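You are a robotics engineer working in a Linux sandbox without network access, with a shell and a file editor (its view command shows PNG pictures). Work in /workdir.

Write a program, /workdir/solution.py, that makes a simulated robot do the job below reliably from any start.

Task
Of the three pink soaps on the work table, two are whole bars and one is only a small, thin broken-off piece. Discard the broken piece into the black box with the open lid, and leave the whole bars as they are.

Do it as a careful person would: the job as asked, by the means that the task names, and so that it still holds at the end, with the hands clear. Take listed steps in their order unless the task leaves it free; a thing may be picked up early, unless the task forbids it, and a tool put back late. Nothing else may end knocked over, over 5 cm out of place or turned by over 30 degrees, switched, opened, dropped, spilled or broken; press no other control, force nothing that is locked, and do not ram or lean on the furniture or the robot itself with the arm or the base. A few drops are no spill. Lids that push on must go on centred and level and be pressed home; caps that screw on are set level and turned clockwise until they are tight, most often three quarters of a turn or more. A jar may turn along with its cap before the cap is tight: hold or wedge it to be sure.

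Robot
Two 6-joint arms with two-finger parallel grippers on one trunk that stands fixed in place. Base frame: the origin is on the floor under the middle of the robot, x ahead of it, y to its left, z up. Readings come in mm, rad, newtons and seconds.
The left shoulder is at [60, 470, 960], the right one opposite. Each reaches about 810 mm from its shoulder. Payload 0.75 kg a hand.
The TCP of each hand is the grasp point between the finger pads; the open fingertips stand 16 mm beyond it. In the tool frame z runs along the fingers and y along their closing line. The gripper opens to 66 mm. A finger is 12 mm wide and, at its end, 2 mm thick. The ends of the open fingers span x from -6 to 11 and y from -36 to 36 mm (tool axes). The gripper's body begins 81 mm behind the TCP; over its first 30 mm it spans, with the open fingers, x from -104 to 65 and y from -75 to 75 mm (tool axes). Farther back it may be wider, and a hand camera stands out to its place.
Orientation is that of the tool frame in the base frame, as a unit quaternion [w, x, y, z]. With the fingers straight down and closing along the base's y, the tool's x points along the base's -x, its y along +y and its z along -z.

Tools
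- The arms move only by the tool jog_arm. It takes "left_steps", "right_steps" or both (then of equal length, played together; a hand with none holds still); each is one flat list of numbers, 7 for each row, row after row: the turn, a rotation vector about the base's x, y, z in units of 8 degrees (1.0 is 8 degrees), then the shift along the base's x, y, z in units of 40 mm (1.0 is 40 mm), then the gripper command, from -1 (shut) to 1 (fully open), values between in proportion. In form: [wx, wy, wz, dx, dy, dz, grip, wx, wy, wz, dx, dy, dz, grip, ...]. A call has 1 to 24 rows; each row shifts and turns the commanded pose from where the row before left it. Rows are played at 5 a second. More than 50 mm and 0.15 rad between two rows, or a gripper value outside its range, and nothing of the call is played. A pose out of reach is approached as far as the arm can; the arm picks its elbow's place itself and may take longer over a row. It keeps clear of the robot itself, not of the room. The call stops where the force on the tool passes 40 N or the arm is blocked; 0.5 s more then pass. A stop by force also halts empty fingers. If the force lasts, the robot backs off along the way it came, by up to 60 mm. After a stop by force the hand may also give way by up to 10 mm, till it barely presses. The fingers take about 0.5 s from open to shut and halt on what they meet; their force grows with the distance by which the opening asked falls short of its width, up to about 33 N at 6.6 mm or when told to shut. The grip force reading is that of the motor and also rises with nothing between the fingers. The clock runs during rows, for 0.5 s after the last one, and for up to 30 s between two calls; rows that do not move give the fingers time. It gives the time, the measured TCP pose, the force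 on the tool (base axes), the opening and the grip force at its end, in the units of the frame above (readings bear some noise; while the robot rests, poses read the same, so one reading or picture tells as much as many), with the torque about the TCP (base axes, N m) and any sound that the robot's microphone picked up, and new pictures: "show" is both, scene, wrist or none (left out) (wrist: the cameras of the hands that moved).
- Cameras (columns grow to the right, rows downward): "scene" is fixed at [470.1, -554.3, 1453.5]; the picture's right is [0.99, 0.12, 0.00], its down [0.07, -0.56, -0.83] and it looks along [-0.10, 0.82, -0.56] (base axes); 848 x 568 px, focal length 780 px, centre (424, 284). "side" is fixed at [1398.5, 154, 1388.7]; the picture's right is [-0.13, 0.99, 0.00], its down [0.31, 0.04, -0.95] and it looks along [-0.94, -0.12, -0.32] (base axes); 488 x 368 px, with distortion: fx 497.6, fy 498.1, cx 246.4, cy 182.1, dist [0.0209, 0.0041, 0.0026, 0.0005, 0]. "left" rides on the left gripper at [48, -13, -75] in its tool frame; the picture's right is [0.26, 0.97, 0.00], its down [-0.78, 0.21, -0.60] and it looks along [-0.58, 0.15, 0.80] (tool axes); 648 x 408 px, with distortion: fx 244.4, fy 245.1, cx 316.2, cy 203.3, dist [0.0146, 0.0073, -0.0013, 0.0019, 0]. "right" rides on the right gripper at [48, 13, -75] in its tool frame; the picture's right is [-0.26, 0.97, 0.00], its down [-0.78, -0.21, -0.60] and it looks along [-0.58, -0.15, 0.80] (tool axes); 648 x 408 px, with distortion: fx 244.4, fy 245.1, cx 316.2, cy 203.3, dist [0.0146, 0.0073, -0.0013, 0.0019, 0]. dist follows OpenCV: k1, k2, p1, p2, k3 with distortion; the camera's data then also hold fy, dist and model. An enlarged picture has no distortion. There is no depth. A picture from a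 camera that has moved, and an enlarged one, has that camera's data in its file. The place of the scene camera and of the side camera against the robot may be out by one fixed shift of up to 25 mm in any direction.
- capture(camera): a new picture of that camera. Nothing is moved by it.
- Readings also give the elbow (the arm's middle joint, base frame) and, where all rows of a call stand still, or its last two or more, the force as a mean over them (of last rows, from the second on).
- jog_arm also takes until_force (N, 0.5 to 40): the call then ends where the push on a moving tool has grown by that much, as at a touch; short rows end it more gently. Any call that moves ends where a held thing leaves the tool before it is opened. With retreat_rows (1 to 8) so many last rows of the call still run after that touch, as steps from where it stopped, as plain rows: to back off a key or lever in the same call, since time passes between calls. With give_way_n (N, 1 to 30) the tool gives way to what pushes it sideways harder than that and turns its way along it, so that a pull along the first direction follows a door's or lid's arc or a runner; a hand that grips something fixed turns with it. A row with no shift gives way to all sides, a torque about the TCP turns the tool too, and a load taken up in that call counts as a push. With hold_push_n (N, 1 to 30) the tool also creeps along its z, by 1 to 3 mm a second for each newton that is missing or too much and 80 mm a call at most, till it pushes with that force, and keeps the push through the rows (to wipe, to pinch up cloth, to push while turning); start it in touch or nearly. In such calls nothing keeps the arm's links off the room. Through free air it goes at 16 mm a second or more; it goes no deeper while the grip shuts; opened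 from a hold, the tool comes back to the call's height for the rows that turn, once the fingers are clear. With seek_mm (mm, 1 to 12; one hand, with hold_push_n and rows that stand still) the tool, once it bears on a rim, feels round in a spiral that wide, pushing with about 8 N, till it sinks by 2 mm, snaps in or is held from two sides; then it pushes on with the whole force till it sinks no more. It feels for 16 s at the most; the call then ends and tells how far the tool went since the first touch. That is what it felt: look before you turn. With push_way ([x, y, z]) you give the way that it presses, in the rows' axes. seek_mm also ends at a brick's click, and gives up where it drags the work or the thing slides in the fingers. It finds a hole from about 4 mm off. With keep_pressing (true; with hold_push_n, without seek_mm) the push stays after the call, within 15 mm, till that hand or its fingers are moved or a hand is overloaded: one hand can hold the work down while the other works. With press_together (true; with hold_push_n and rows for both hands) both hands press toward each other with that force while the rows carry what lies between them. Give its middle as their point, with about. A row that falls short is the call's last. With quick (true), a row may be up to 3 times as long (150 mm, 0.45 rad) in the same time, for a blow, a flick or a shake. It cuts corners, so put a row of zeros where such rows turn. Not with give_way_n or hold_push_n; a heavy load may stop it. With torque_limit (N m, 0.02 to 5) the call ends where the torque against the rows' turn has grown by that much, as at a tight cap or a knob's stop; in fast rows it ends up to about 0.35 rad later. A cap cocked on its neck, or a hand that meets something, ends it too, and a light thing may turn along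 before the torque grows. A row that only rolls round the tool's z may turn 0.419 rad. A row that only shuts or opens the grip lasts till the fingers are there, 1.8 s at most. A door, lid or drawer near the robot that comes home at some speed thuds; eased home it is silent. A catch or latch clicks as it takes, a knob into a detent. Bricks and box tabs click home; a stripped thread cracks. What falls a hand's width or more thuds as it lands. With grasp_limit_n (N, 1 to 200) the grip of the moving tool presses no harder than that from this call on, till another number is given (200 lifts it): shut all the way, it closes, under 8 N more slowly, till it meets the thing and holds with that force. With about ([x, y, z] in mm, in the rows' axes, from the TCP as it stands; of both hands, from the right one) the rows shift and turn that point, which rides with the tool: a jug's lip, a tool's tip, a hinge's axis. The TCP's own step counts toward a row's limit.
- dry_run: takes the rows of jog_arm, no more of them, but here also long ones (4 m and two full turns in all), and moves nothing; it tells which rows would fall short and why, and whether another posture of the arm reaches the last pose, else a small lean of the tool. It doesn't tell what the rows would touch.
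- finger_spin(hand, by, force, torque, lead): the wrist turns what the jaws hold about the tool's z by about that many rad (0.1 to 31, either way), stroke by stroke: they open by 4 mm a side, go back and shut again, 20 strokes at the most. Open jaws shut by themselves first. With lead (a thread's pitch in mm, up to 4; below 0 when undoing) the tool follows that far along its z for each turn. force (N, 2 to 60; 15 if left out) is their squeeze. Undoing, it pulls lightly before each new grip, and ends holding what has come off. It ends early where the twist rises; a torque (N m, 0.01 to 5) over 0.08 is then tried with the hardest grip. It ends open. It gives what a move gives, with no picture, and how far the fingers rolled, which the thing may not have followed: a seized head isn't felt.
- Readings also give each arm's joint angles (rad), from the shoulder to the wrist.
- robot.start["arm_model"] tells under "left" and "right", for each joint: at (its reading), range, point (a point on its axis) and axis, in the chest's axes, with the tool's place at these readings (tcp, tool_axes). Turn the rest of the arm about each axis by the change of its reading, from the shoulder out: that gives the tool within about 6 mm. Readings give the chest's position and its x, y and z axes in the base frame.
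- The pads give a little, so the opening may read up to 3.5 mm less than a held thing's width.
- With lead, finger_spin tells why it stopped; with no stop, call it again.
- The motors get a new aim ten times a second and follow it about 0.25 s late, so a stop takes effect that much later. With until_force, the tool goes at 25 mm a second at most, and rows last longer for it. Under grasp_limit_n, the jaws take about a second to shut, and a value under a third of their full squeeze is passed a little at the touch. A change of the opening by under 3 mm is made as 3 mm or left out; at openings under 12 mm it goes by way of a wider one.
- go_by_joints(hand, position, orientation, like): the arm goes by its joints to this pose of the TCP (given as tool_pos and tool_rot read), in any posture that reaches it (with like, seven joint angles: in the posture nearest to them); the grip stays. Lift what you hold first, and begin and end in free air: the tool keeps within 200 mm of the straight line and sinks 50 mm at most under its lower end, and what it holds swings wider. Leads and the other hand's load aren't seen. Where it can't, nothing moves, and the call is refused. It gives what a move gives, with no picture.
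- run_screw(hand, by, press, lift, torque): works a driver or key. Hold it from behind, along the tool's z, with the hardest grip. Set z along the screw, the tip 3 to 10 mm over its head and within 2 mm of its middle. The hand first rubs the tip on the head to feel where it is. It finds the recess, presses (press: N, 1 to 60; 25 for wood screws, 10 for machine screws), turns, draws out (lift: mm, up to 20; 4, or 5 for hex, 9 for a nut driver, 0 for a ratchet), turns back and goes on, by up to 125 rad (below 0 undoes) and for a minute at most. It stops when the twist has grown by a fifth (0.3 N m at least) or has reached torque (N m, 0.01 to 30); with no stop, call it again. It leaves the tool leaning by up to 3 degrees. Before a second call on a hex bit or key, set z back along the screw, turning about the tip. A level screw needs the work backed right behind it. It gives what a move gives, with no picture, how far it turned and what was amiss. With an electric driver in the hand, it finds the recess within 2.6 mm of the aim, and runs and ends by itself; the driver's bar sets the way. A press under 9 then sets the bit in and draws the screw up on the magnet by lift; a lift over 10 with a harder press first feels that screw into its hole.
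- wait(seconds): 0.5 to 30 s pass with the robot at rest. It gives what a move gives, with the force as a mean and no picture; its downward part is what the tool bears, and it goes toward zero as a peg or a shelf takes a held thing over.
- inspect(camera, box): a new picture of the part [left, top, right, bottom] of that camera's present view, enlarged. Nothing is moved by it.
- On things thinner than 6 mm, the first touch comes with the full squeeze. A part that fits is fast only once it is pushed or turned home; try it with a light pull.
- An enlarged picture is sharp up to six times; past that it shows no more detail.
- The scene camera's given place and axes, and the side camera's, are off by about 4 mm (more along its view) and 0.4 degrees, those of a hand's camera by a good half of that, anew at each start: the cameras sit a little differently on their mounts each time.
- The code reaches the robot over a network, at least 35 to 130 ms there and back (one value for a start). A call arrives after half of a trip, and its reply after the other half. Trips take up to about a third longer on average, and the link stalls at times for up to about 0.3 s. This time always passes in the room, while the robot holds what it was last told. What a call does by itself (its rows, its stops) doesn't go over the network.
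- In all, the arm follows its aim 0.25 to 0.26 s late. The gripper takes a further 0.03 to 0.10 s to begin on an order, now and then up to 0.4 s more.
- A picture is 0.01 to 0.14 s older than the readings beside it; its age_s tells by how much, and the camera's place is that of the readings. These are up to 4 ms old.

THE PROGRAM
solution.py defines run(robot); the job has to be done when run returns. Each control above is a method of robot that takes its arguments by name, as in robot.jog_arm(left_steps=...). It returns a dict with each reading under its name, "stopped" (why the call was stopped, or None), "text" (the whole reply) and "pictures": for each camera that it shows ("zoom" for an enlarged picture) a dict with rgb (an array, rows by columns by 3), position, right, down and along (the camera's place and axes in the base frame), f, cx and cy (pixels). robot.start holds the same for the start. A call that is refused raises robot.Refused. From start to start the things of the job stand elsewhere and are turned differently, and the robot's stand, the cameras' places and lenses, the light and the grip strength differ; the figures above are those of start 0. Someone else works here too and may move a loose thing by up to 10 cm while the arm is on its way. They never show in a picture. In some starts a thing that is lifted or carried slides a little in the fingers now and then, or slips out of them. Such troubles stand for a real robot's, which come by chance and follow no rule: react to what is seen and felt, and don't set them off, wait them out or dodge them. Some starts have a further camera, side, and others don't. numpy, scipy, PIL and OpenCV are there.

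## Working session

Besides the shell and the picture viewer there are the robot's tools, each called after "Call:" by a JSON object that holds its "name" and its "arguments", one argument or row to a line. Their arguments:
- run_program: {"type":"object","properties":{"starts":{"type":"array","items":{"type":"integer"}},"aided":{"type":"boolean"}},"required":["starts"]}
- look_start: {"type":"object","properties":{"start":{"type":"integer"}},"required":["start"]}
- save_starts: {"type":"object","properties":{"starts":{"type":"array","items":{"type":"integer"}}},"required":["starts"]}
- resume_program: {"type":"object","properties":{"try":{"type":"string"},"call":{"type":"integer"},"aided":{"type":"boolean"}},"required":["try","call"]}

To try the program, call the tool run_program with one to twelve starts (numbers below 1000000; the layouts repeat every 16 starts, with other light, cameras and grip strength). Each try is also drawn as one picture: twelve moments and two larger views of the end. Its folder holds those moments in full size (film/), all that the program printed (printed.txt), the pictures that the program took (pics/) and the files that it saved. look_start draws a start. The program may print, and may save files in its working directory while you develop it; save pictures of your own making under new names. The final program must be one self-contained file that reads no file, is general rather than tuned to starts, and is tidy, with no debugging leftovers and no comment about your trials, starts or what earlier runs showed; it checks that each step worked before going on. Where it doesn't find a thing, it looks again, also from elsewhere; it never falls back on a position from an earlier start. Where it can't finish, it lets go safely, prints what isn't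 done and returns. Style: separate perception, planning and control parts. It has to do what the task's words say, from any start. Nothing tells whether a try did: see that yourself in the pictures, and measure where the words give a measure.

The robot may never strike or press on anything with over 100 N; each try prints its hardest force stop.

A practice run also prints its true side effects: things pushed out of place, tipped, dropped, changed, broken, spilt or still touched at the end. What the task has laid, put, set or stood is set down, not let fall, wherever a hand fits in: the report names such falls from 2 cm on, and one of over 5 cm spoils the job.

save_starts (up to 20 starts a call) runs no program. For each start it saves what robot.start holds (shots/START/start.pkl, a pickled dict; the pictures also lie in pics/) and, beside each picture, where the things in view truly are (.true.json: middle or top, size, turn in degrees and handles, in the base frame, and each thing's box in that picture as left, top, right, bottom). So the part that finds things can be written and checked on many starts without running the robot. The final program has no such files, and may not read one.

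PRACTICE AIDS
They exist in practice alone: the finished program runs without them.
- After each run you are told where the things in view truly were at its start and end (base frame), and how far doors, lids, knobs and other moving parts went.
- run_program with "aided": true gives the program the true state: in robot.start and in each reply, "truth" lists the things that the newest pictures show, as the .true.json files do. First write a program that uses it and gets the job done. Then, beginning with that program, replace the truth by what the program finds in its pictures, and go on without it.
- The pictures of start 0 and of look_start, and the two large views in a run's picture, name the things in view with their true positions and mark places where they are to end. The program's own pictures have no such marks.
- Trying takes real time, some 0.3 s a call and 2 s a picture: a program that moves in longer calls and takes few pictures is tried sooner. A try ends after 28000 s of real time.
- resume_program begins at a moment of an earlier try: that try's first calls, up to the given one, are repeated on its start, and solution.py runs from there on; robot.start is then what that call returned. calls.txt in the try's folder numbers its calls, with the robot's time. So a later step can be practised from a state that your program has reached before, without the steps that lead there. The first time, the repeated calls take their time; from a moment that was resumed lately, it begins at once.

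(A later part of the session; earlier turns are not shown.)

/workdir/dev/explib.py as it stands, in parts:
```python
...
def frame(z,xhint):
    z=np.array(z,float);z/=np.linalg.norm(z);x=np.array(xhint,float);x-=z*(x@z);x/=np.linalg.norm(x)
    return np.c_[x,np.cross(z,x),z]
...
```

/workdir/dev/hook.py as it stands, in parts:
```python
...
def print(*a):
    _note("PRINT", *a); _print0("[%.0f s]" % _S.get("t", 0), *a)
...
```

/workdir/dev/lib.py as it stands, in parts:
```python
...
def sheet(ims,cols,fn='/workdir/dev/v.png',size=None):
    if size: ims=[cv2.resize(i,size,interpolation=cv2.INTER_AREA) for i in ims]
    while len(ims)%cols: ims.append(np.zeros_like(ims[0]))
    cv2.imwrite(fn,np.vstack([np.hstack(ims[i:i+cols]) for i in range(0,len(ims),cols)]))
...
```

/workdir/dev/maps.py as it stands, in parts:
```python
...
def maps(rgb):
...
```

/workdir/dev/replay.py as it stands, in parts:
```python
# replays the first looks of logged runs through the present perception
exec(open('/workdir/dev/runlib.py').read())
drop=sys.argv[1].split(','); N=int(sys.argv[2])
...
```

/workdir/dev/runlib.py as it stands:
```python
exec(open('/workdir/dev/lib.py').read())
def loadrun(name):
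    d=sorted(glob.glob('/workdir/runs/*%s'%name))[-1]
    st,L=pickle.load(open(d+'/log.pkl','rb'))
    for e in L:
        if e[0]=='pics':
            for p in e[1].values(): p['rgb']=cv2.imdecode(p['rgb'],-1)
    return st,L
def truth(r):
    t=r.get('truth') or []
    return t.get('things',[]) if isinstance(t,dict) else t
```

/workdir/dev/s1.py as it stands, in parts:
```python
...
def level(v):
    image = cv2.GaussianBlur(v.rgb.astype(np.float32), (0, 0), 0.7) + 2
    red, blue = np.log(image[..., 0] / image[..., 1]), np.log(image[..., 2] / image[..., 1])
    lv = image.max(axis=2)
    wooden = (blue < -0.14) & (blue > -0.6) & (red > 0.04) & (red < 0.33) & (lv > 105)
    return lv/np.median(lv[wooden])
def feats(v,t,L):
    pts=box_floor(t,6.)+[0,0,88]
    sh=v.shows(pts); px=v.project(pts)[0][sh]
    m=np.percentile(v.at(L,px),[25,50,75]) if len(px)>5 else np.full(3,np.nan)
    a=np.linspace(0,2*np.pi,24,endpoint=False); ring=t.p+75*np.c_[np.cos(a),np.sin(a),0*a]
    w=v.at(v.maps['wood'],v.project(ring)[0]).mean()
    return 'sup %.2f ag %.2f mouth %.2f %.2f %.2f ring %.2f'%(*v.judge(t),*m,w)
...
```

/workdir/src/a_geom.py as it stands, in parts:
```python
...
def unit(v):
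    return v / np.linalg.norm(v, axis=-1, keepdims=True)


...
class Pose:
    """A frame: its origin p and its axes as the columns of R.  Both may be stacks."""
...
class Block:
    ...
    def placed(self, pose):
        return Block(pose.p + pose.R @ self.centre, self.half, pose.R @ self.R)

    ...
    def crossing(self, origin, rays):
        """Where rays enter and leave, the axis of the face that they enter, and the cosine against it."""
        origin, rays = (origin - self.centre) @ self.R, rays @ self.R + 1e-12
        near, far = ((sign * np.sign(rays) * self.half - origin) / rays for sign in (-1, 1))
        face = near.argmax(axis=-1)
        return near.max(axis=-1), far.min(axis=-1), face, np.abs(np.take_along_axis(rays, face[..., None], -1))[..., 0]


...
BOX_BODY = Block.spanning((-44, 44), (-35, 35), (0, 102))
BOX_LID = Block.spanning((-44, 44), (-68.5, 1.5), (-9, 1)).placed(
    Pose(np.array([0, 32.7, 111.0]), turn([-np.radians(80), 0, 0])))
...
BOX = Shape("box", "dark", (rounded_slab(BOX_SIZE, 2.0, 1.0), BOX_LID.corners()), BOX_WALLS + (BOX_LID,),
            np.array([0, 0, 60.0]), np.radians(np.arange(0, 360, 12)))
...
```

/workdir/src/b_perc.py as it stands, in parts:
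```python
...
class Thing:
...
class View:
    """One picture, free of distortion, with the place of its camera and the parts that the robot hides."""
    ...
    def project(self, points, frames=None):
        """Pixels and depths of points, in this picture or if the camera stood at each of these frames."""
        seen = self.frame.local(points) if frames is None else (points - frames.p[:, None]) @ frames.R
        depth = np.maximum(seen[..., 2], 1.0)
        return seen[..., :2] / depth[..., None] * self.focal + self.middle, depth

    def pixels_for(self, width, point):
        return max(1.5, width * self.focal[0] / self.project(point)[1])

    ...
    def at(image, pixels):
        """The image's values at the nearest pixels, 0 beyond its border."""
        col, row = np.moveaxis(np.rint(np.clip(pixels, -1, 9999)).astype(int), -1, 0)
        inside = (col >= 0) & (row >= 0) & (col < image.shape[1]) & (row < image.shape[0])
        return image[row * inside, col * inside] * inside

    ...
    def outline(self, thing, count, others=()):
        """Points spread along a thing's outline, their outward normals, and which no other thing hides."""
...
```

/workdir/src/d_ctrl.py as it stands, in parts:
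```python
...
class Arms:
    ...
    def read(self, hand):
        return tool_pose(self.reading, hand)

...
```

```bash
cd /workdir && echo FALSE dark mouths; grep false dev/s1.txt | awk '$10<0.15'; echo TRUE with right yaw but light mouths; grep TRUE dev/s1.txt | awk '$10>0.06 && ($NF<25 && $NF>-25)'; echo TRUE scene right yaw; grep "scene TRUE" dev/s1.txt | awk '($NF<25 && $NF>-25)'
```

```text
FALSE dark mouths
2 scene false sup 0.31 ag 0.08 mouth 0.11 0.11 0.12 ring 0.44 at [305. 230.] dyaw 28
2 scene false sup 0.30 ag 0.00 mouth 0.11 0.12 0.12 ring 0.49 at [296. 219.] dyaw -60
3 scene false sup 0.35 ag 0.00 mouth 0.09 0.10 0.11 ring 0.31 at [ 317. -212.] dyaw -105
8 scene false sup 0.39 ag 0.00 mouth 0.12 0.13 0.14 ring 0.60 at [316. -73.] dyaw -48
8 scene false sup 0.27 ag 0.00 mouth 0.12 0.13 0.14 ring 0.55 at [314. -86.] dyaw -54
8 scene false sup 0.33 ag 0.00 mouth 0.13 0.13 0.14 ring 0.54 at [307. -64.] dyaw 42
8 side false sup 0.33 ag 0.08 mouth 0.02 0.04 0.15 ring 0.43 at [633. 136.] dyaw -161
10 side false sup 0.37 ag 0.00 mouth 0.03 0.04 0.05 ring 0.33 at [ 490. -164.] dyaw -44
10 side false sup 0.31 ag 0.00 mouth 0.03 0.04 0.07 ring 0.35 at [ 495. -160.] dyaw -141
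11 right false sup 0.36 ag 0.06 mouth 0.03 0.04 0.10 ring 0.14 at [ 647. -143.] dyaw 143
15 right false sup 0.34 ag 0.04 mouth 0.06 0.07 0.15 ring 0.21 at [650. -81.] dyaw -55
15 right false sup 0.36 ag 0.05 mouth 0.06 0.07 0.09 ring 0.25 at [631. -83.] dyaw -18
16 side false sup 0.27 ag 0.00 mouth 0.13 0.14 0.15 ring 0.52 at [ 450. -110.] dyaw 104
18 side false sup 0.52 ag 0.03 mouth 0.04 0.07 0.15 ring 0.53 at [579. 172.] dyaw 57
18 side false sup 0.54 ag 0.00 mouth 0.04 0.06 0.14 ring 0.48 at [582. 178.] dyaw -0
19 scene false sup 0.27 ag 0.00 mouth 0.12 0.13 0.13 ring 0.51 at [307.  46.] dyaw -105
19 side false sup 0.52 ag 0.07 mouth 0.02 0.08 0.49 ring 0.38 at [593. 231.] dyaw -171
20 side false sup 0.51 ag 0.00 mouth 0.11 0.13 0.14 ring 0.67 at [ 603. -174.] dyaw -11
20 side false sup 0.32 ag 0.00 mouth 0.11 0.13 0.14 ring 0.67 at [ 602. -176.] dyaw 165
22 side false sup 0.27 ag 0.01 mouth 0.13 0.13 0.14 ring 0.42 at [448. -67.] dyaw 91
24 scene false sup 0.30 ag 0.00 mouth 0.10 0.11 0.11 ring 0.39 at [ 297. -102.] dyaw -47
24 scene false sup 0.25 ag 0.00 mouth 0.10 0.11 0.11 ring 0.39 at [ 297. -102.] dyaw 133
24 side false sup 0.46 ag 0.00 mouth 0.03 0.05 0.30 ring 0.32 at [604. 140.] dyaw 18
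24 side false sup 0.42 ag 0.00 mouth 0.03 0.03 0.06 ring 0.29 at [618. 188.] dyaw -151
27 right false sup 0.29 ag 0.01 mouth 0.02 0.03 0.06 ring 0.17 at [ 640. -136.] dyaw -113
31 right false sup 0.42 ag 0.00 mouth 0.07 0.08 0.10 ring 0.34 at [623. -79.] dyaw -26
31 right false sup 0.37 ag 0.06 mouth 0.07 0.08 0.09 ring 0.24 at [661. -70.] dyaw -28
31 right false sup 0.37 ag 0.06 mouth 0.07 0.08 0.22 ring 0.28 at [648. -89.] dyaw -65
31 right false sup 0.33 ag 0.04 mouth 0.07 0.08 0.49 ring 0.17 at [672. -80.] dyaw 63
31 side false sup 0.28 ag 0.04 mouth 0.05 0.06 0.06 ring 0.58 at [ 481. -115.] dyaw 71
34 side false sup 0.38 ag 0.02 mouth 0.03 0.06 0.62 ring 0.54 at [662.  54.] dyaw -176
35 scene false sup 0.59 ag 0.02 mouth 0.03 0.03 0.04 ring 0.46 at [591. 230.] dyaw -180
35 scene false sup 0.45 ag 0.00 mouth 0.12 0.13 0.14 ring 0.50 at [ 291. -217.] dyaw -105
TRUE with right yaw but light mouths
0 side TRUE sup 0.40 ag 0.07 mouth 0.11 0.13 0.44 ring 0.33 at [631. -16.] dyaw -13
2 side TRUE sup 0.74 ag 0.03 mouth 0.06 0.11 0.12 ring 0.71 at [562. 145.] dyaw 1
2 side TRUE sup 0.65 ag 0.07 mouth 0.11 0.12 0.13 ring 0.66 at [556. 168.] dyaw -0
4 side TRUE sup 0.50 ag 0.01 mouth 0.08 0.14 0.14 ring 0.79 at [ 575. -105.] dyaw -7
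5 right TRUE sup 0.29 ag 0.01 mouth 0.15 0.16 0.17 ring 0.25 at [567. -19.] dyaw 13
6 side TRUE sup 0.79 ag 0.00 mouth 0.11 0.14 0.15 ring 0.75 at [573.  -3.] dyaw -1
9 scene TRUE sup 0.43 ag 0.09 mouth 0.02 0.15 0.17 ring 0.23 at [585.  27.] dyaw 3
10 right TRUE sup 0.46 ag 0.06 mouth 0.08 0.10 0.10 ring 0.42 at [523. -95.] dyaw -5
11 side TRUE sup 0.57 ag 0.03 mouth 0.10 0.14 0.15 ring 0.75 at [ 546. -179.] dyaw 0
12 left TRUE sup 0.44 ag 0.00 mouth 0.08 0.11 0.14 ring 0.42 at [615.  -5.] dyaw 1
13 side TRUE sup 0.75 ag 0.04 mouth 0.08 0.12 0.15 ring 0.79 at [551.  10.] dyaw 11
13 side TRUE sup 0.72 ag 0.04 mouth 0.09 0.12 0.15 ring 0.79 at [554.   5.] dyaw 11
13 side TRUE sup 0.43 ag 0.14 mouth 0.09 0.14 0.22 ring 0.79 at [534.  32.] dyaw 7
13 side TRUE sup 0.48 ag 0.24 mouth 0.14 0.16 0.23 ring 0.70 at [521.  56.] dyaw 11
14 side TRUE sup 0.40 ag 0.09 mouth 0.14 0.33 0.51 ring 0.48 at [539. -66.] dyaw 3
15 right TRUE sup 0.69 ag 0.07 mouth 0.03 0.11 0.17 ring 0.69 at [566. -96.] dyaw 1
15 right TRUE sup 0.43 ag 0.07 mouth 0.07 0.10 0.14 ring 0.67 at [584. -88.] dyaw -12
16 side TRUE sup 0.34 ag 0.00 mouth 0.04 0.08 0.11 ring 0.38 at [535. -52.] dyaw -0
17 right TRUE sup 0.34 ag 0.13 mouth 0.02 0.13 0.32 ring 0.60 at [468. -87.] dyaw -17
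18 side TRUE sup 0.65 ag 0.01 mouth 0.04 0.08 0.15 ring 0.58 at [580. 153.] dyaw -1
19 side TRUE sup 0.71 ag 0.04 mouth 0.05 0.07 0.08 ring 0.40 at [609. 184.] dyaw -1
19 side TRUE sup 0.69 ag 0.05 mouth 0.06 0.08 0.11 ring 0.42 at [604. 192.] dyaw -2
20 side TRUE sup 0.67 ag 0.00 mouth 0.10 0.12 0.14 ring 0.83 at [ 600. -144.] dyaw -10
20 side TRUE sup 0.44 ag 0.15 mouth 0.13 0.14 0.15 ring 0.83 at [ 594. -101.] dyaw -9
23 side TRUE sup 0.45 ag 0.12 mouth 0.26 0.35 0.54 ring 0.43 at [ 570. -212.] dyaw 9
23 side TRUE sup 0.47 ag 0.12 mouth 0.28 0.39 0.54 ring 0.44 at [ 570. -210.] dyaw -1
25 side TRUE sup 0.75 ag 0.00 mouth 0.07 0.09 0.10 ring 0.59 at [560.  26.] dyaw 1
25 side TRUE sup 0.59 ag 0.01 mouth 0.08 0.09 0.10 ring 0.58 at [563.  26.] dyaw 20
26 right TRUE sup 0.44 ag 0.05 mouth 0.10 0.12 0.12 ring 0.41 at [531. -93.] dyaw -6
26 side TRUE sup 0.34 ag 0.06 mouth 0.11 0.12 0.14 ring 0.20 at [ 544. -132.] dyaw 3
26 side TRUE sup 0.26 ag 0.00 mouth 0.03 0.07 0.78 ring 0.46 at [474. -50.] dyaw 9
27 scene TRUE sup 0.85 ag 0.00 mouth 0.09 0.10 0.13 ring 0.71 at [ 553. -164.] dyaw -2
27 scene TRUE sup 0.78 ag 0.00 mouth 0.09 0.10 0.13 ring 0.71 at [ 553. -165.] dyaw -4
28 right TRUE sup 0.54 ag 0.23 mouth 0.02 0.08 0.10 ring 0.75 at [601. -22.] dyaw -5
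29 left TRUE sup 0.43 ag 0.00 mouth 0.06 0.08 0.11 ring 0.42 at [525.  41.] dyaw 1
30 scene TRUE sup 0.69 ag 0.01 mouth 0.15 0.17 0.18 ring 0.33 at [ 527. -103.] dyaw 1
30 scene TRUE sup 0.68 ag 0.00 mouth 0.15 0.17 0.18 ring 0.33 at [ 527. -103.] dyaw 2
30 side TRUE sup 0.66 ag 0.04 mouth 0.05 0.07 0.16 ring 0.36 at [ 530. -143.] dyaw -3
30 side TRUE sup 0.54 ag 0.04 mouth 0.05 0.11 0.37 ring 0.25 at [ 534. -127.] dyaw -2
30 side TRUE sup 0.38 ag 0.05 mouth 0.34 0.37 0.40 ring 0.25 at [547. -81.] dyaw -3
31 right TRUE sup 0.64 ag 0.07 mouth 0.03 0.11 0.17 ring 0.71 at [573. -99.] dyaw -2
32 side TRUE sup 0.53 ag 0.00 mouth 0.04 0.11 0.39 ring 0.71 at [531. -53.] dyaw -1
34 side TRUE sup 0.40 ag 0.01 mouth 0.20 0.23 0.25 ring 0.62 at [598.  91.] dyaw -0
35 side TRUE sup 0.62 ag 0.01 mouth 0.04 0.07 0.13 ring 0.52 at [575. 181.] dyaw 22
35 side TRUE sup 0.63 ag 0.01 mouth 0.04 0.07 0.12 ring 0.53 at [577. 180.] dyaw -2
TRUE scene right yaw
0 scene TRUE sup 0.75 ag 0.00 mouth 0.02 0.03 0.03 ring 0.62 at [578. -22.] dyaw 2
1 scene TRUE sup 0.64 ag 0.28 mouth 0.02 0.02 0.03 ring 0.50 at [519. -92.] dyaw -0
2 scene TRUE sup 0.61 ag 0.00 mouth 0.02 0.04 0.46 ring 0.33 at [565.  89.] dyaw -1
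3 scene TRUE sup 0.85 ag 0.00 mouth 0.02 0.03 0.03 ring 0.79 at [622. 175.] dyaw 0
4 scene TRUE sup 0.62 ag 0.06 mouth 0.01 0.02 0.02 ring 0.62 at [603. -84.] dyaw -1
4 scene TRUE sup 0.46 ag 0.17 mouth 0.01 0.02 0.02 ring 0.62 at [605. -91.] dyaw -4
5 scene TRUE sup 0.83 ag 0.06 mouth 0.02 0.02 0.03 ring 0.59 at [554. -40.] dyaw -1
6 scene TRUE sup 0.68 ag 0.12 mouth 0.02 0.02 0.03 ring 0.58 at [547.  19.] dyaw -1
7 scene TRUE sup 0.78 ag 0.03 mouth 0.02 0.02 0.02 ring 0.73 at [ 597. -125.] dyaw 1
8 scene TRUE sup 0.59 ag 0.34 mouth 0.02 0.02 0.03 ring 0.65 at [591.  49.] dyaw -1
9 scene TRUE sup 0.56 ag 0.19 mouth 0.02 0.03 0.05 ring 0.38 at [549. -13.] dyaw 0
9 scene TRUE sup 0.43 ag 0.09 mouth 0.02 0.15 0.17 ring 0.23 at [585.  27.] dyaw 3
10 scene TRUE sup 0.58 ag 0.27 mouth 0.02 0.03 0.05 ring 0.79 at [531. -88.] dyaw 1
12 scene TRUE sup 0.69 ag 0.14 mouth 0.02 0.03 0.04 ring 0.75 at [597.  -3.] dyaw -1
13 scene TRUE sup 0.69 ag 0.07 mouth 0.02 0.03 0.05 ring 0.79 at [525.  34.] dyaw 0
14 scene TRUE sup 0.74 ag 0.03 mouth 0.01 0.02 0.17 ring 0.85 at [ 522. -103.] dyaw 1
15 scene TRUE sup 0.70 ag 0.15 mouth 0.02 0.02 0.04 ring 0.83 at [553. -96.] dyaw -0
16 scene TRUE sup 0.65 ag 0.12 mouth 0.01 0.02 0.02 ring 0.67 at [572. -25.] dyaw -0
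17 scene TRUE sup 0.57 ag 0.01 mouth 0.04 0.04 0.05 ring 0.50 at [ 533. -127.] dyaw 1
18 scene TRUE sup 0.59 ag 0.08 mouth 0.02 0.02 0.11 ring 0.42 at [571.  94.] dyaw 1
19 scene TRUE sup 0.65 ag 0.25 mouth 0.02 0.02 0.03 ring 0.54 at [612. 157.] dyaw -0
20 scene TRUE sup 0.71 ag 0.23 mouth 0.02 0.02 0.10 ring 0.83 at [593. -68.] dyaw -1
21 scene TRUE sup 0.60 ag 0.13 mouth 0.02 0.02 0.03 ring 0.42 at [550. -25.] dyaw 0
22 scene TRUE sup 0.87 ag 0.08 mouth 0.03 0.03 0.03 ring 0.71 at [564.  33.] dyaw -1
23 scene TRUE sup 0.54 ag 0.15 mouth 0.02 0.03 0.27 ring 0.43 at [ 555. -146.] dyaw 0
24 scene TRUE sup 0.81 ag 0.01 mouth 0.02 0.02 0.03 ring 0.82 at [571.  53.] dyaw 1
24 scene TRUE sup 0.82 ag 0.05 mouth 0.02 0.02 0.03 ring 0.79 at [573.  52.] dyaw -0
25 scene TRUE sup 0.72 ag 0.01 mouth 0.01 0.02 0.03 ring 0.58 at [565.  -8.] dyaw -0
26 scene TRUE sup 0.75 ag 0.00 mouth 0.02 0.03 0.03 ring 0.70 at [ 514. -119.] dyaw -0
27 scene TRUE sup 0.85 ag 0.00 mouth 0.09 0.10 0.13 ring 0.71 at [ 553. -164.] dyaw -2
27 scene TRUE sup 0.78 ag 0.00 mouth 0.09 0.10 0.13 ring 0.71 at [ 553. -165.] dyaw -4
28 scene TRUE sup 0.47 ag 0.11 mouth 0.01 0.02 0.15 ring 0.29 at [605.   5.] dyaw 1
29 scene TRUE sup 0.76 ag 0.15 mouth 0.02 0.02 0.02 ring 0.79 at [521.  33.] dyaw 1
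29 scene TRUE sup 0.71 ag 0.20 mouth 0.02 0.02 0.02 ring 0.79 at [521.  33.] dyaw 0
30 scene TRUE sup 0.69 ag 0.01 mouth 0.15 0.17 0.18 ring 0.33 at [ 527. -103.] dyaw 1
30 scene TRUE sup 0.68 ag 0.00 mouth 0.15 0.17 0.18 ring 0.33 at [ 527. -103.] dyaw 2
31 scene TRUE sup 0.80 ag 0.02 mouth 0.02 0.02 0.03 ring 0.75 at [545. -84.] dyaw 0
32 scene TRUE sup 0.65 ag 0.16 mouth 0.02 0.02 0.03 ring 0.73 at [548. -36.] dyaw -0
33 scene TRUE sup 0.51 ag 0.11 mouth 0.02 0.03 0.03 ring 0.58 at [499. -96.] dyaw -3
34 scene TRUE sup 0.48 ag 0.02 mouth 0.02 0.02 0.14 ring 0.79 at [567. 121.] dyaw 8
35 scene TRUE sup 0.85 ag 0.00 mouth 0.03 0.03 0.03 ring 0.75 at [602. 187.] dyaw -2
```

```bash
cd /workdir && cat > dev/s2.py <<'E'
exec(open('/workdir/dev/runlib.py').read())
exec(open('/workdir/dev/s1.py').read().split('def feats')[0].split('\n',1)[1])
rows=[]; ims=[]
for name in sys.argv[1:]:
    st,L=loadrun(name)
    i=[i for i,e in enumerate(L) if e[0]=='pics'][0]; e,o=L[i],L[i+1]
    for c,p in e[1].items():
        v=View(c,p,e[2])
        for vc,fp,fR,sh,rv,op in o[1]:
            if vc==c: v.frame=Pose(fp,fR); v.open=np.unpackbits(op)[:v.open.size].reshape(v.open.shape)
        th=Thing(BOX,*o[2]['box']); pts,n,cl=v.outline(th,48); px=v.project(pts)[0]; gap=max(2,v.pixels_for(2.5,th.core))
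        inner,outer=px-gap*n,px+gap*n; Lv=level(v)
        rays = unit(np.c_[(inner - v.middle) / v.focal, np.ones(len(px))]) @ v.frame.R.T
        sl=np.ones(len(px))
        for part in (BOX_BODY,BOX_LID):
            near,far,face,slant=part.placed(th.pose).crossing(v.frame.p,rays); sl=np.where((near<far),np.minimum(sl,slant),sl)
        ok=(v.at(v.open,inner)*v.at(v.open,outer))>0
        rows+=list(np.c_[np.full(len(px),['scene','side','left','right'].index(c)),sl,v.at(Lv,inner),v.at(Lv,outer),v.at(v.maps['wood'],inner)][ok])
        if c=='scene':
            x,y=v.project(th.core+[0,0,25])[0].astype(int); crop=v.rgb[max(y-85,0):y+85,max(x-70,0):x+70,::-1]
            ims.append(cv2.resize(crop,(280,340),interpolation=cv2.INTER_CUBIC))
a=np.array(rows); np.set_printoptions(precision=2)
for lo,hi in ((0,.1),(.1,.2),(.2,.27),(.27,.35),(.35,.45),(.45,.6),(.6,.99),(.99,2)):
    b=a[(a[:,1]>=lo)&(a[:,1]<hi)]; w=b[b[:,4]>0.5]
    print(lo,hi,len(b),'wood share %.2f'%b[:,4].mean(),'inner level',np.percentile(w[:,2],[10,50,90]) if len(w) else '', 'ratio',np.percentile(w[:,2]/w[:,3],[10,50,90]) if len(w) else '')
sheet(ims,6)
E
export OMP_NUM_THREADS=1 OPENBLAS_NUM_THREADS=1; python dev/s2.py 007_start0 007_start13 008_start1 008_start3 008_start4 008_start5 008_start6 010_start10 010_start11 010_start12 010_start14 010_start15 010_start2 010_start8 010_start9
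```

```text
0 0.1 197 wood share 0.85 inner level [0.63 0.75 0.93] ratio [0.65 0.83 1.06]
0.1 0.2 164 wood share 0.37 inner level [0.52 0.61 0.76] ratio [0.52 0.69 0.99]
0.2 0.27 106 wood share 0.50 inner level [0.53 0.59 0.71] ratio [0.5 0.7 0.9]
0.27 0.35 232 wood share 0.20 inner level [0.52 0.59 0.74] ratio [0.52 0.78 0.89]
0.35 0.45 473 wood share 0.05 inner level [0.53 0.59 0.7 ] ratio [0.47 0.59 0.81]
0.45 0.6 732 wood share 0.03 inner level [0.53 0.72 0.85] ratio [0.52 0.9  1.05]
0.6 0.99 2150 wood share 0.04 inner level [0.55 0.71 0.9 ] ratio [0.55 0.78 0.97]
0.99 2 29 wood share 0.00 inner level  ratio 
```

View /workdir/dev/v.png

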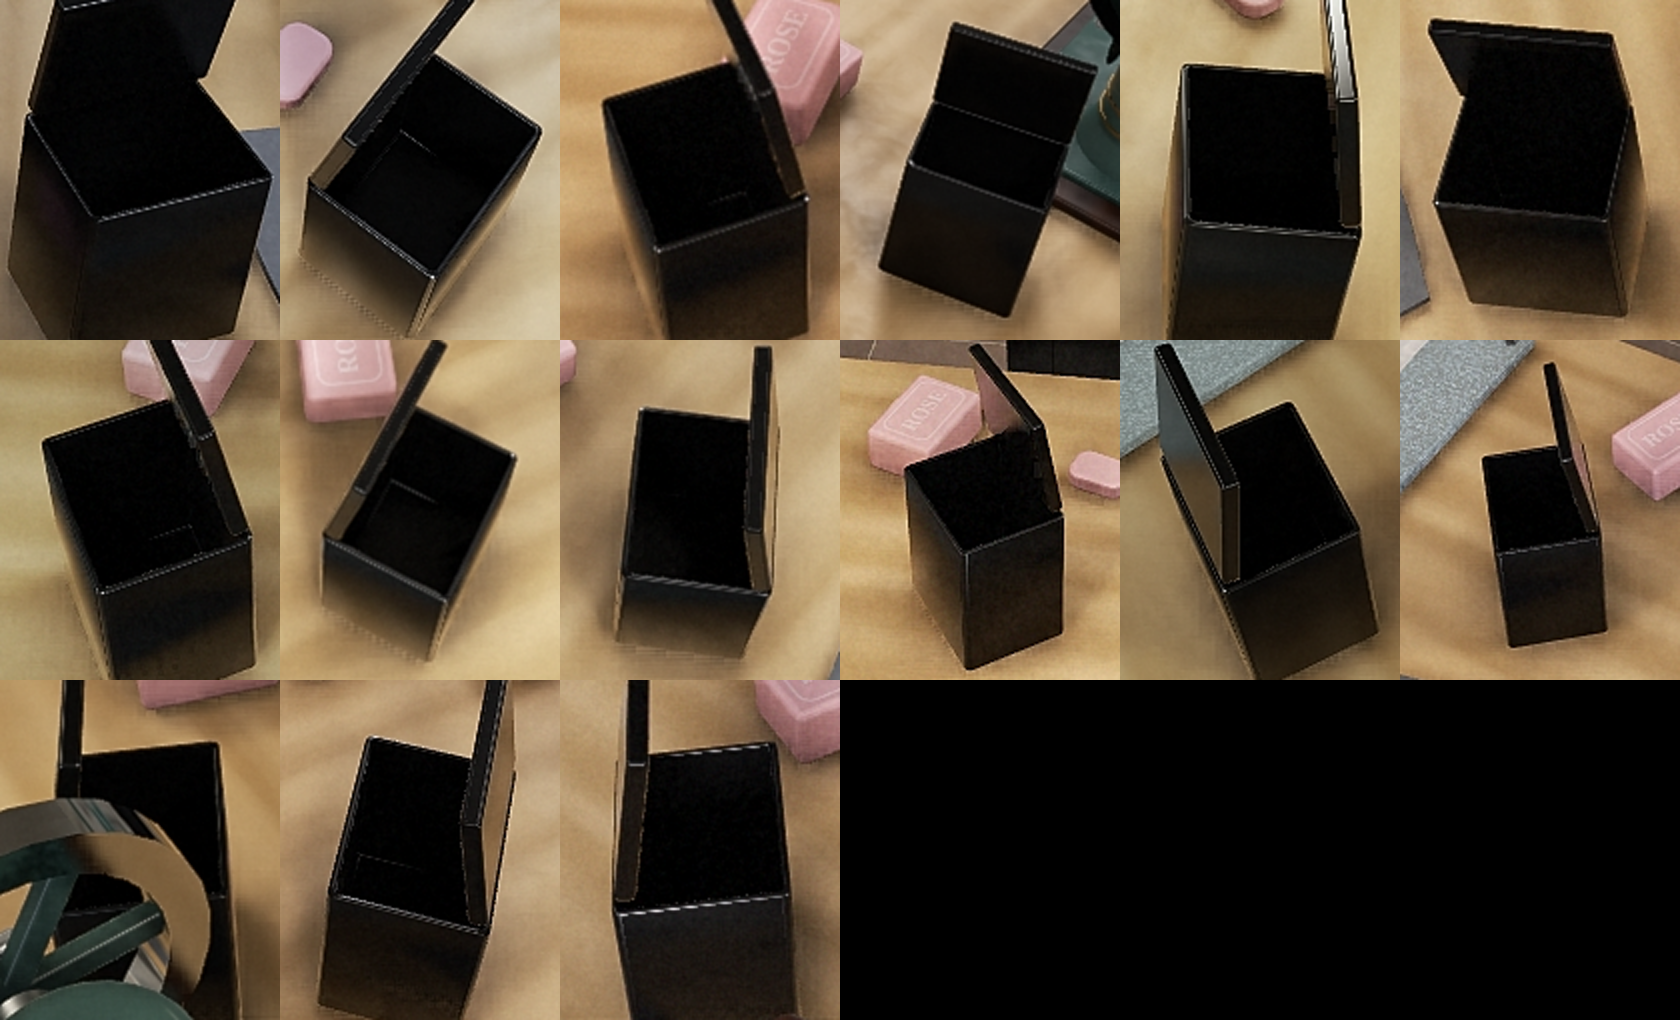

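```bash
cd /workdir && for r in 007_start0 007_start13 008_start1 008_start3 008_start4 008_start5 008_start6 010_start10 010_start12 010_start14 010_start15 010_start2 010_start9; do echo == $r; grep -E "look|PRINT|pink" runs/$r/notes.txt | awk '/look 1 /{print} /gone \[.piece.\]/{p=1} p' | sed -e 's/new \[\] gone \[\]//' -e 's/me:[^ ]*//' | cut -c1-130 | head -12; done; python dev/acc.py 010_start2 010_start9 010_start15 | grep -E "==|HELD|no piece" | cut -c1-200
```

```text
== 007_start0
  14.8 look 1 sslr T 5.9s new ['machine'] gone [] pe:0.57/0.98/0.87/0.00 bx:0.95/0.06/0.67/0.64  doubt 5.1 5.4 5.3 5.2
  45.2 look 6 sr - 0.1s new [] gone ['piece'] bx:0.95/0.00  doubt 2.1
  56.7 look 7 sr - 0.2s  bx:0.17/0.09  doubt 2.7
  59.2 look 8 sr - 0.2s  bx:0.32/0.28  doubt 2.0
  63.5 look 9 sr - 0.1s  bx:0.39/0.36  doubt 1.0
  66.0 look 10 sr - 0.2s  bx:0.39/0.26  doubt 0.8
  68.3 look 11 sr - 0.2s  bx:0.39/0.18  doubt 0.7
  74.2 look 12 sr T 2.3s new ['piece'] gone [] pe:0.18/0.23 bx:0.32/0.38  doubt 4.4 1.2
  74.2 pink_in_box 0.0s right 112.00 of 952
  80.1 look 13 sr T 1.9s  pe:0.00/0.41 bx:0.39/0.89  doubt 4.2 1.0
  80.1 pink_in_box 0.0s right 356.00 of 4408
  80.1 pink_in_box 0.0s right 356.00 of 4408
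== 007_start13
  13.2 look 1 sslr T 5.0s  pe:0.91/0.87/0.00/0.98 bx:0.39/0.36/0.53/0.69  doubt 4.7 4.7 4.5 4.6
  33.6 look 3 sl - 1.2s new [] gone ['piece'] bx:0.37/0.39  doubt 1.4
  33.6 PRINT Setback: the piece is no longer where it was.
  37.3 look 4 sl T 1.7s  bx:0.37/0.45  doubt 1.2
  44.1 look 5 sslr T 4.9s new ['piece'] gone [] pe:0.99/0.94/0.77/0.00 bx:0.39/0.38/0.56/0.68  doubt 3.6 3.7 4.0 4.0
  61.4 look 6 sl - 0.8s  pe:0.77/1.00 bx:0.38/0.11  doubt 1.0 1.3
  64.6 look 7 sl - 0.7s  pe:0.73/1.00 bx:0.37/0.00  doubt 0.9 1.2
  69.5 look 8 sl - 0.7s  pe:0.29/1.00 bx:0.38/0.00  doubt 0.7 1.2
  72.7 look 9 sl - 0.7s  pe:0.19/1.00 bx:0.38/0.00  doubt 0.6 1.1
  78.3 look 10 sl - 0.7s  pe:0.00/1.00 bx:0.38/0.00  doubt 0.5 1.1
  83.9 look 11 sl - 0.7s new [] gone ['piece'] bx:0.38/0.00  doubt 1.3
  93.3 look 12 sl - 0.6s  bx:0.38/0.00  doubt 3.8
== 008_start1
  15.0 look 1 sslr T 6.7s  pe:0.97/0.88/0.62/0.88 bx:0.30/0.68/0.34/0.54  doubt 4.8 4.7 5.3 4.9
  55.5 look 7 sl - 1.1s new [] gone ['piece'] bx:0.27/0.24  doubt 1.3
  68.9 look 8 sl - 1.1s  bx:0.31/0.33  doubt 3.2
  72.4 look 9 sl - 1.0s  bx:0.30/0.20  doubt 3.2
  77.4 look 10 sl - 1.0s  bx:0.26/0.20  doubt 3.1
  80.7 look 11 sl - 1.0s  bx:0.28/0.09  doubt 3.1
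  83.9 look 12 sl - 0.1s  bx:0.17/0.18  doubt 3.1
  86.2 look 13 sl - 0.9s  bx:0.20/0.19  doubt 3.0
  92.9 look 14 sl T 1.8s  bx:0.27/0.70  doubt 1.4
  92.9 pink_in_box 0.0s left 0.00 of 0
 109.3 look 15 sr T 1.9s  bx:0.29/0.70  doubt 2.8
 109.3 pink_in_box 0.0s right 1320.00 of 4408
== 008_start3
  14.5 look 1 sslr T 6.9s new ['piece', 'bar 2'] gone [] pe:0.98/-0.45/0.94/0.08 bx:0.88/0.36/0.78/0.62  doubt 4.2 4.5 6.5 6.6
  68.0 look 10 sl - 0.2s new [] gone ['piece'] bx:0.87/0.13  doubt 1.2
  79.0 look 11 sl - 0.2s  bx:0.87/0.06  doubt 2.9
  81.5 look 12 sl - 0.2s  bx:0.87/0.05  doubt 2.9
  85.8 look 13 sl - 0.2s  bx:0.84/0.02  doubt 3.0
  88.3 look 14 sl - 0.2s  bx:0.77/0.02  doubt 3.1
  90.6 look 15 sl - 0.2s  bx:0.73/0.04  doubt 2.9
  94.3 look 16 sl T 1.6s  bx:0.79/0.28  doubt 2.0
  94.3 pink_in_box 0.0s left 320.00 of 1076
  94.3 pink_in_box 0.0s left 320.00 of 1076
 104.4 PRINT Done: the broken piece lies in the box.
== 008_start4
  14.3 look 1 sslr T 8.0s  pe:0.99/1.00/1.00/1.00 bx:0.38/0.55/0.51/0.63  doubt 4.6 4.5 4.7 4.4
  53.4 look 7 sl - 0.2s new [] gone ['piece'] bx:0.39/0.00  doubt 1.8
  61.5 look 8 sl - 0.1s  bx:0.39/0.27  doubt 2.4
  64.1 look 9 sl - 0.1s  bx:0.35/0.36  doubt 2.2
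  67.3 look 10 sl - 0.6s  bx:0.34/0.21  doubt 1.9
  70.4 look 11 sl - 0.6s  bx:0.24/0.18  doubt 1.4
  73.3 look 12 sl - 0.6s  bx:0.20/0.13  doubt 1.2
  78.7 look 13 sl - 0.6s  bx:0.22/0.16  doubt 1.3
  87.7 look 14 sl T 1.0s  bx:0.24/0.74  doubt 1.1
  87.7 pink_in_box 0.0s left 0.00 of 0
 104.2 look 15 sr T 1.5s  bx:0.24/0.45  doubt 3.0
 104.2 pink_in_box 0.0s right 1360.00 of 4176
== 008_start5
  13.8 look 1 sslr T 6.0s new ['machine'] gone [] pe:0.86/0.98/0.00/0.00 bx:0.45/0.56/0.23/0.64  doubt 5.7 5.8 4.4 4.5
  84.7 look 10 sl - 0.1s new [] gone ['piece'] bx:0.52/0.00  doubt 1.6
 105.0 look 11 sl - 0.9s  bx:0.43/0.11  doubt 3.9
 108.2 look 12 sl - 1.0s  bx:0.38/0.11  doubt 3.8
 111.8 look 13 sl - 0.2s  bx:0.36/-0.02  doubt 3.9
 114.3 look 14 sl - 0.2s  bx:0.33/-0.09  doubt 4.0
 116.6 look 15 sl - 0.1s  bx:0.33/-0.14  doubt 4.0
 120.4 look 16 sl T 1.2s  bx:0.48/0.08  doubt 2.4
 120.4 pink_in_box 0.0s left 1172.00 of 3480
 120.4 pink_in_box 0.0s left 1172.00 of 3480
 130.3 PRINT Done: the broken piece lies in the box.
== 008_start6
  15.4 look 1 sslr T 6.5s  pe:1.00/1.00/1.00/1.00 bx:0.32/0.99/0.56/0.55  doubt 3.8 3.9 5.2 4.9
  57.3 look 7 sl - 1.2s new [] gone ['piece'] bx:0.42/0.18  doubt 1.7
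  70.2 look 8 sl - 1.0s  bx:0.46/-0.01  doubt 4.8
  75.9 look 9 sl - 0.2s  bx:0.34/-0.07  doubt 5.1
  79.9 look 10 sl - 0.1s  bx:0.29/-0.08  doubt 5.2
  82.4 look 11 sl - 0.2s  bx:0.25/0.03  doubt 5.1
  90.4 look 12 sl T 1.7s  bx:0.36/0.39  doubt 1.9
  90.4 pink_in_box 0.0s left 0.00 of 0
 109.6 look 13 sr T 2.2s  bx:0.45/0.85  doubt 1.6
 109.6 pink_in_box 0.0s right 916.00 of 4408
 109.6 pink_in_box 0.0s right 916.00 of 4408
 120.2 PRINT Done: the broken piece lies in the box.
== 010_start10
   8.5 look 1 sslr T 4.9s new ['box', 'machine'] gone [] pe:1.00/1.00/0.08/0.19 bx:0.10/0.67/0.16/0.99  doubt 5.0 5.0 5.1 5.0
  73.5 look 11 sl - 0.7s new [] gone ['piece'] bx:0.12/0.00  doubt 1.6
  84.0 look 12 sl - 0.7s  bx:0.09/-0.01  doubt 4.2
  88.9 look 13 sl - 0.9s  bx:0.09/-0.14  doubt 3.5
  92.1 look 14 sl - 0.7s  bx:0.11/-0.19  doubt 3.6
  95.0 look 15 sl - 0.7s  bx:0.15/-0.16  doubt 3.6
 101.6 look 16 sl T 1.3s  bx:0.07/0.13  doubt 3.2
 101.6 pink_in_box 0.0s left 1044.00 of 2880
 101.6 pink_in_box 0.0s left 1044.00 of 2880
 111.4 look 17 sslr T 4.0s new ['machine'] gone [] bx:0.08/0.70/0.00/0.99  doubt 4.4 3.7
 111.4 PRINT Done: the broken piece lies in the box, and the hands are clear.
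== 010_start12
   9.1 look 1 sslr T 7.0s new ['machine'] gone [] pe:1.00/0.99/0.77/1.00 bx:0.48/0.95/0.60/0.25  doubt 4.7 4.8 5.0 4.9
  46.5 look 6 sl - 0.1s new [] gone ['piece'] bx:0.50/0.23  doubt 1.6
  61.2 look 7 sl - 1.2s  bx:0.47/0.18  doubt 4.0
  64.7 look 8 sl - 1.2s  bx:0.46/0.17  doubt 3.9
  70.2 look 9 sl - 1.3s  bx:0.42/0.07  doubt 3.9
  74.0 look 10 sl - 0.1s  bx:0.40/0.11  doubt 3.7
  76.4 look 11 sl - 0.1s  bx:0.36/0.17  doubt 3.4
  83.5 look 12 sl T 2.0s  bx:0.48/0.47  doubt 1.6
  83.5 pink_in_box 0.0s left 0.00 of 0
 102.7 look 13 sr T 2.4s  bx:0.48/0.60  doubt 2.6
 102.7 pink_in_box 0.0s right 852.00 of 4292
 102.7 pink_in_box 0.0s right 852.00 of 4292
== 010_start14
   7.7 look 1 sslr T 4.5s new ['box', 'machine'] gone [] pe:1.00/1.00/0.87/0.98 bx:0.54/0.59/0.36/0.78  doubt 4.8 5.0 4.7 4.5
  40.1 look 7 sl - 0.2s new [] gone ['piece'] bx:0.57/0.00  doubt 1.5
  53.2 look 8 sl - 0.1s  bx:0.61/0.24  doubt 1.9
  57.6 look 9 sl - 0.1s  bx:0.42/0.32  doubt 1.4
  60.1 look 10 sl - 0.1s  bx:0.34/0.16  doubt 0.9
  62.3 look 11 sl - 0.1s  bx:0.35/0.16  doubt 0.9
  68.1 look 12 sl T 1.0s  bx:0.64/0.47  doubt 1.0
  68.1 pink_in_box 0.0s left 292.00 of 1152
  68.1 pink_in_box 0.0s left 292.00 of 1152
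  78.4 look 13 sslr T 3.8s new ['machine'] gone [] bx:0.63/0.59/0.38/0.70  doubt 4.2 4.0
  78.4 PRINT Done: the broken piece lies in the box, and the hands are clear.
== 010_start15
   8.4 look 1 sslr T 5.9s new ['machine'] gone [] pe:1.00/0.99/0.99/0.92 bx:0.47/0.60/0.43/0.63  doubt 4.6 4.5 4.6 4.1
  49.2 look 7 sl - 0.8s new [] gone ['piece'] bx:0.43/0.00  doubt 1.9
  57.3 look 8 sl - 0.9s  bx:0.45/0.16  doubt 4.0
  61.9 look 9 sl - 0.9s  bx:0.45/0.18  doubt 3.9
  67.4 look 10 sl - 0.1s  bx:0.44/0.25  doubt 3.1
  70.0 look 11 sl - 0.1s  bx:0.45/0.19  doubt 2.9
  72.5 look 12 sl - 0.1s  bx:0.42/0.12  doubt 2.8
  78.4 look 13 sl T 1.4s  bx:0.48/0.69  doubt 2.0
  78.4 pink_in_box 0.0s left 0.00 of 152
  96.8 look 14 sr T 1.5s  bx:0.44/0.40  doubt 2.9
  96.8 pink_in_box 0.0s right 880.00 of 4176
  96.8 pink_in_box 0.0s right 880.00 of 4176
== 010_start2
   7.6 look 1 sslr T 6.0s new ['machine'] gone [] pe:0.73/0.80/0.73/0.90 bx:0.51/0.83/0.83/0.58  doubt 5.6 5.8 5.5 5.5
  46.8 look 7 sl - 0.1s new [] gone ['piece'] bx:0.43/0.02  doubt 1.7
  56.2 look 8 sl - 0.1s  bx:0.40/0.28  doubt 2.0
  60.7 look 9 sl - 0.1s  bx:0.32/0.33  doubt 1.3
  63.4 look 10 sl - 0.1s  bx:0.39/0.24  doubt 0.9
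  65.8 look 11 sl - 0.1s  bx:0.37/0.20  doubt 0.7
  71.9 look 12 sl T 1.4s  bx:0.45/0.35  doubt 1.3
  71.9 pink_in_box 0.0s left 0.00 of 0
  82.9 look 13 sl T 1.2s  bx:0.51/0.46  doubt 2.2
  82.9 pink_in_box 0.0s left 960.00 of 4408
  82.9 pink_in_box 0.0s left 960.00 of 4408
  92.5 look 14 sslr T 5.5s new ['box', 'machine'] gone [] bx:0.51/0.81/0.87/0.56  doubt 4.1 4.8
== 010_start9
   7.8 look 1 sslr T 5.4s new ['machine'] gone [] pe:1.00/0.94/0.16/0.00 bx:0.21/0.40/0.83/0.80  doubt 4.1 4.5 4.5 4.5
  47.9 look 7 sl - 1.0s new [] gone ['piece'] bx:0.19/0.00  doubt 1.6
  58.8 look 8 sl - 1.3s  bx:0.21/0.39  doubt 1.6
  64.5 look 9 sl - 1.1s  bx:0.14/0.40  doubt 1.1
  68.0 look 10 sl - 1.1s  bx:0.11/0.31  doubt 0.9
  71.4 look 11 sl - 1.3s  bx:0.08/0.26  doubt 0.8
  78.6 look 12 sl T 1.7s  bx:0.25/0.64  doubt 1.0
  78.6 pink_in_box 0.0s left 20.00 of 760
  84.5 look 13 sl T 1.1s  bx:0.13/0.65  doubt 1.4
  84.5 pink_in_box 0.0s left 432.00 of 4408
  84.5 pink_in_box 0.0s left 432.00 of 4408
  94.7 look 14 sslr T 4.7s new ['machine'] gone [] bx:0.20/0.37/0.84/0.81  doubt 3.8 4.2
== 010_start2
 7 t= 47 box/common [ 0.6  0.4 -0.3] byaw -0.3 HELD err [0.2 0.2 0.5] tilt est 5 true 4 true in box frame [  83.7 -125.4   72. ]
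 8 t= 56 box/common [ 1.1  0.4 -0.3] byaw -0.2 HELD err [-6.2  3.   2.2] tilt est 55 true 54 true in box frame [  3.3 -42.4 179. ]
 9 t= 61 box/common [ 1.1  0.4 -0.3] byaw -0.2 HELD err [-5.4  3.2  2.1] tilt est 57 true 56 true in box frame [  3.6 -17.4 144. ]
10 t= 63 box/common [ 0.6  1.  -0.3] byaw -0.2 HELD err [-4.5  1.5  1. ] tilt est 55 true 55 true in box frame [  3.4 -10.7 122. ]
11 t= 66 box/common [ 0.3  1.4 -0.3] byaw -0.2 HELD err [-4.1  1.1  1.2] tilt est 56 true 56 true in box frame [  2.8  -5.3 115. ]
12 t= 72 box/common [-0.5  2.1 -0.3] byaw -0.3 no piece; true [564.  99. 851.]
13 t= 83 box/common [-0.6  1.1 -0.4] byaw -0.4 no piece; true [564.  99. 851.]
14 t= 92 box/common [ 0.5  0.8 -0.3] byaw -0.2 no piece; true [564.  99. 851.]
== 010_start9
 7 t= 48 box/common [-0.7 -1.5 -0.2] byaw 0.3 HELD err [-1.7 -0.4 -0.4] tilt est 3 true 3 true in box frame [  82.7 -205.1   79. ]
 8 t= 59 box/common [-0.7 -1.7 -0.2] byaw 0.1 HELD err [-2.9  1.   1.3] tilt est 70 true 69 true in box frame [  6.1 -58.1 171. ]
 9 t= 64 box/common [-0.8 -1.7 -0.2] byaw 0.1 HELD err [-2.5  1.5  1.9] tilt est 73 true 73 true in box frame [ -0.5 -28.3 144. ]
10 t= 68 box/common [-1.  -1.8 -0.2] byaw 0.1 HELD err [-2.1  1.2  1.1] tilt est 73 true 72 true in box frame [ -7.4 -16.8 131. ]
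11 t= 71 box/common [-1.2 -1.9 -0.2] byaw 0.1 HELD err [-2.4  0.7  1.1] tilt est 73 true 73 true in box frame [-10.   -8.3 123. ]
12 t= 79 box/common [-0.8 -1.9 -0.2] byaw 1.1 no piece; true [576.  10. 851.]
13 t= 84 box/common [-1.  -2.1 -0.2] byaw 1.1 no piece; true [576.  10. 851.]
14 t= 95 box/common [-0.2 -2.3 -0.1] byaw 1.3 no piece; true [576.  10. 851.]
== 010_start15
 7 t= 49 box/common [ 3.   0.7 -0.1] byaw -0.5 HELD err [ 3.5 -1.5  0.8] tilt est 4 true 1 true in box frame [ 89.9 156.9  72. ]
 8 t= 57 box/common [ 2.8  0.5 -0.1] byaw -0.4 HELD err [ 3.7  0.4 -0.8] tilt est 62 true 64 true in box frame [ 19.9  56.4 225. ]
 9 t= 62 box/common [ 2.9  0.5 -0.1] byaw -0.4 HELD err [ 1.8  2.2 -0.8] tilt est 64 true 68 true in box frame [ 12.9  55.8 243. ]
10 t= 67 box/common [ 2.9  0.5 -0.2] byaw -0.3 HELD err [1.8 2.7 0.7] tilt est 64 true 69 true in box frame [  7.4  21.2 226. ]
11 t= 70 box/common [ 3.   0.4 -0.2] byaw -0.3 HELD err [1.8 2.4 1. ] tilt est 64 true 68 true in box frame [ 10.1   5.9 215. ]
12 t= 72 box/common [ 3.   0.3 -0.2] byaw -0.3 HELD err [1.3 3.1 1. ] tilt est 64 true 68 true in box frame [  7.8  -7.8 209. ]
13 t= 78 box/common [ 3.8  1.2 -0.2] byaw -0.2 no piece; true [553. -70. 851.]
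14 t= 97 box/common [ 4.   1.1 -0.1] byaw -0.1 no piece; true [553. -70. 851.]
15 t=106 box/common [ 3.5  0.5 -0.2] byaw -0.0 no piece; true [553. -70. 851.]
```

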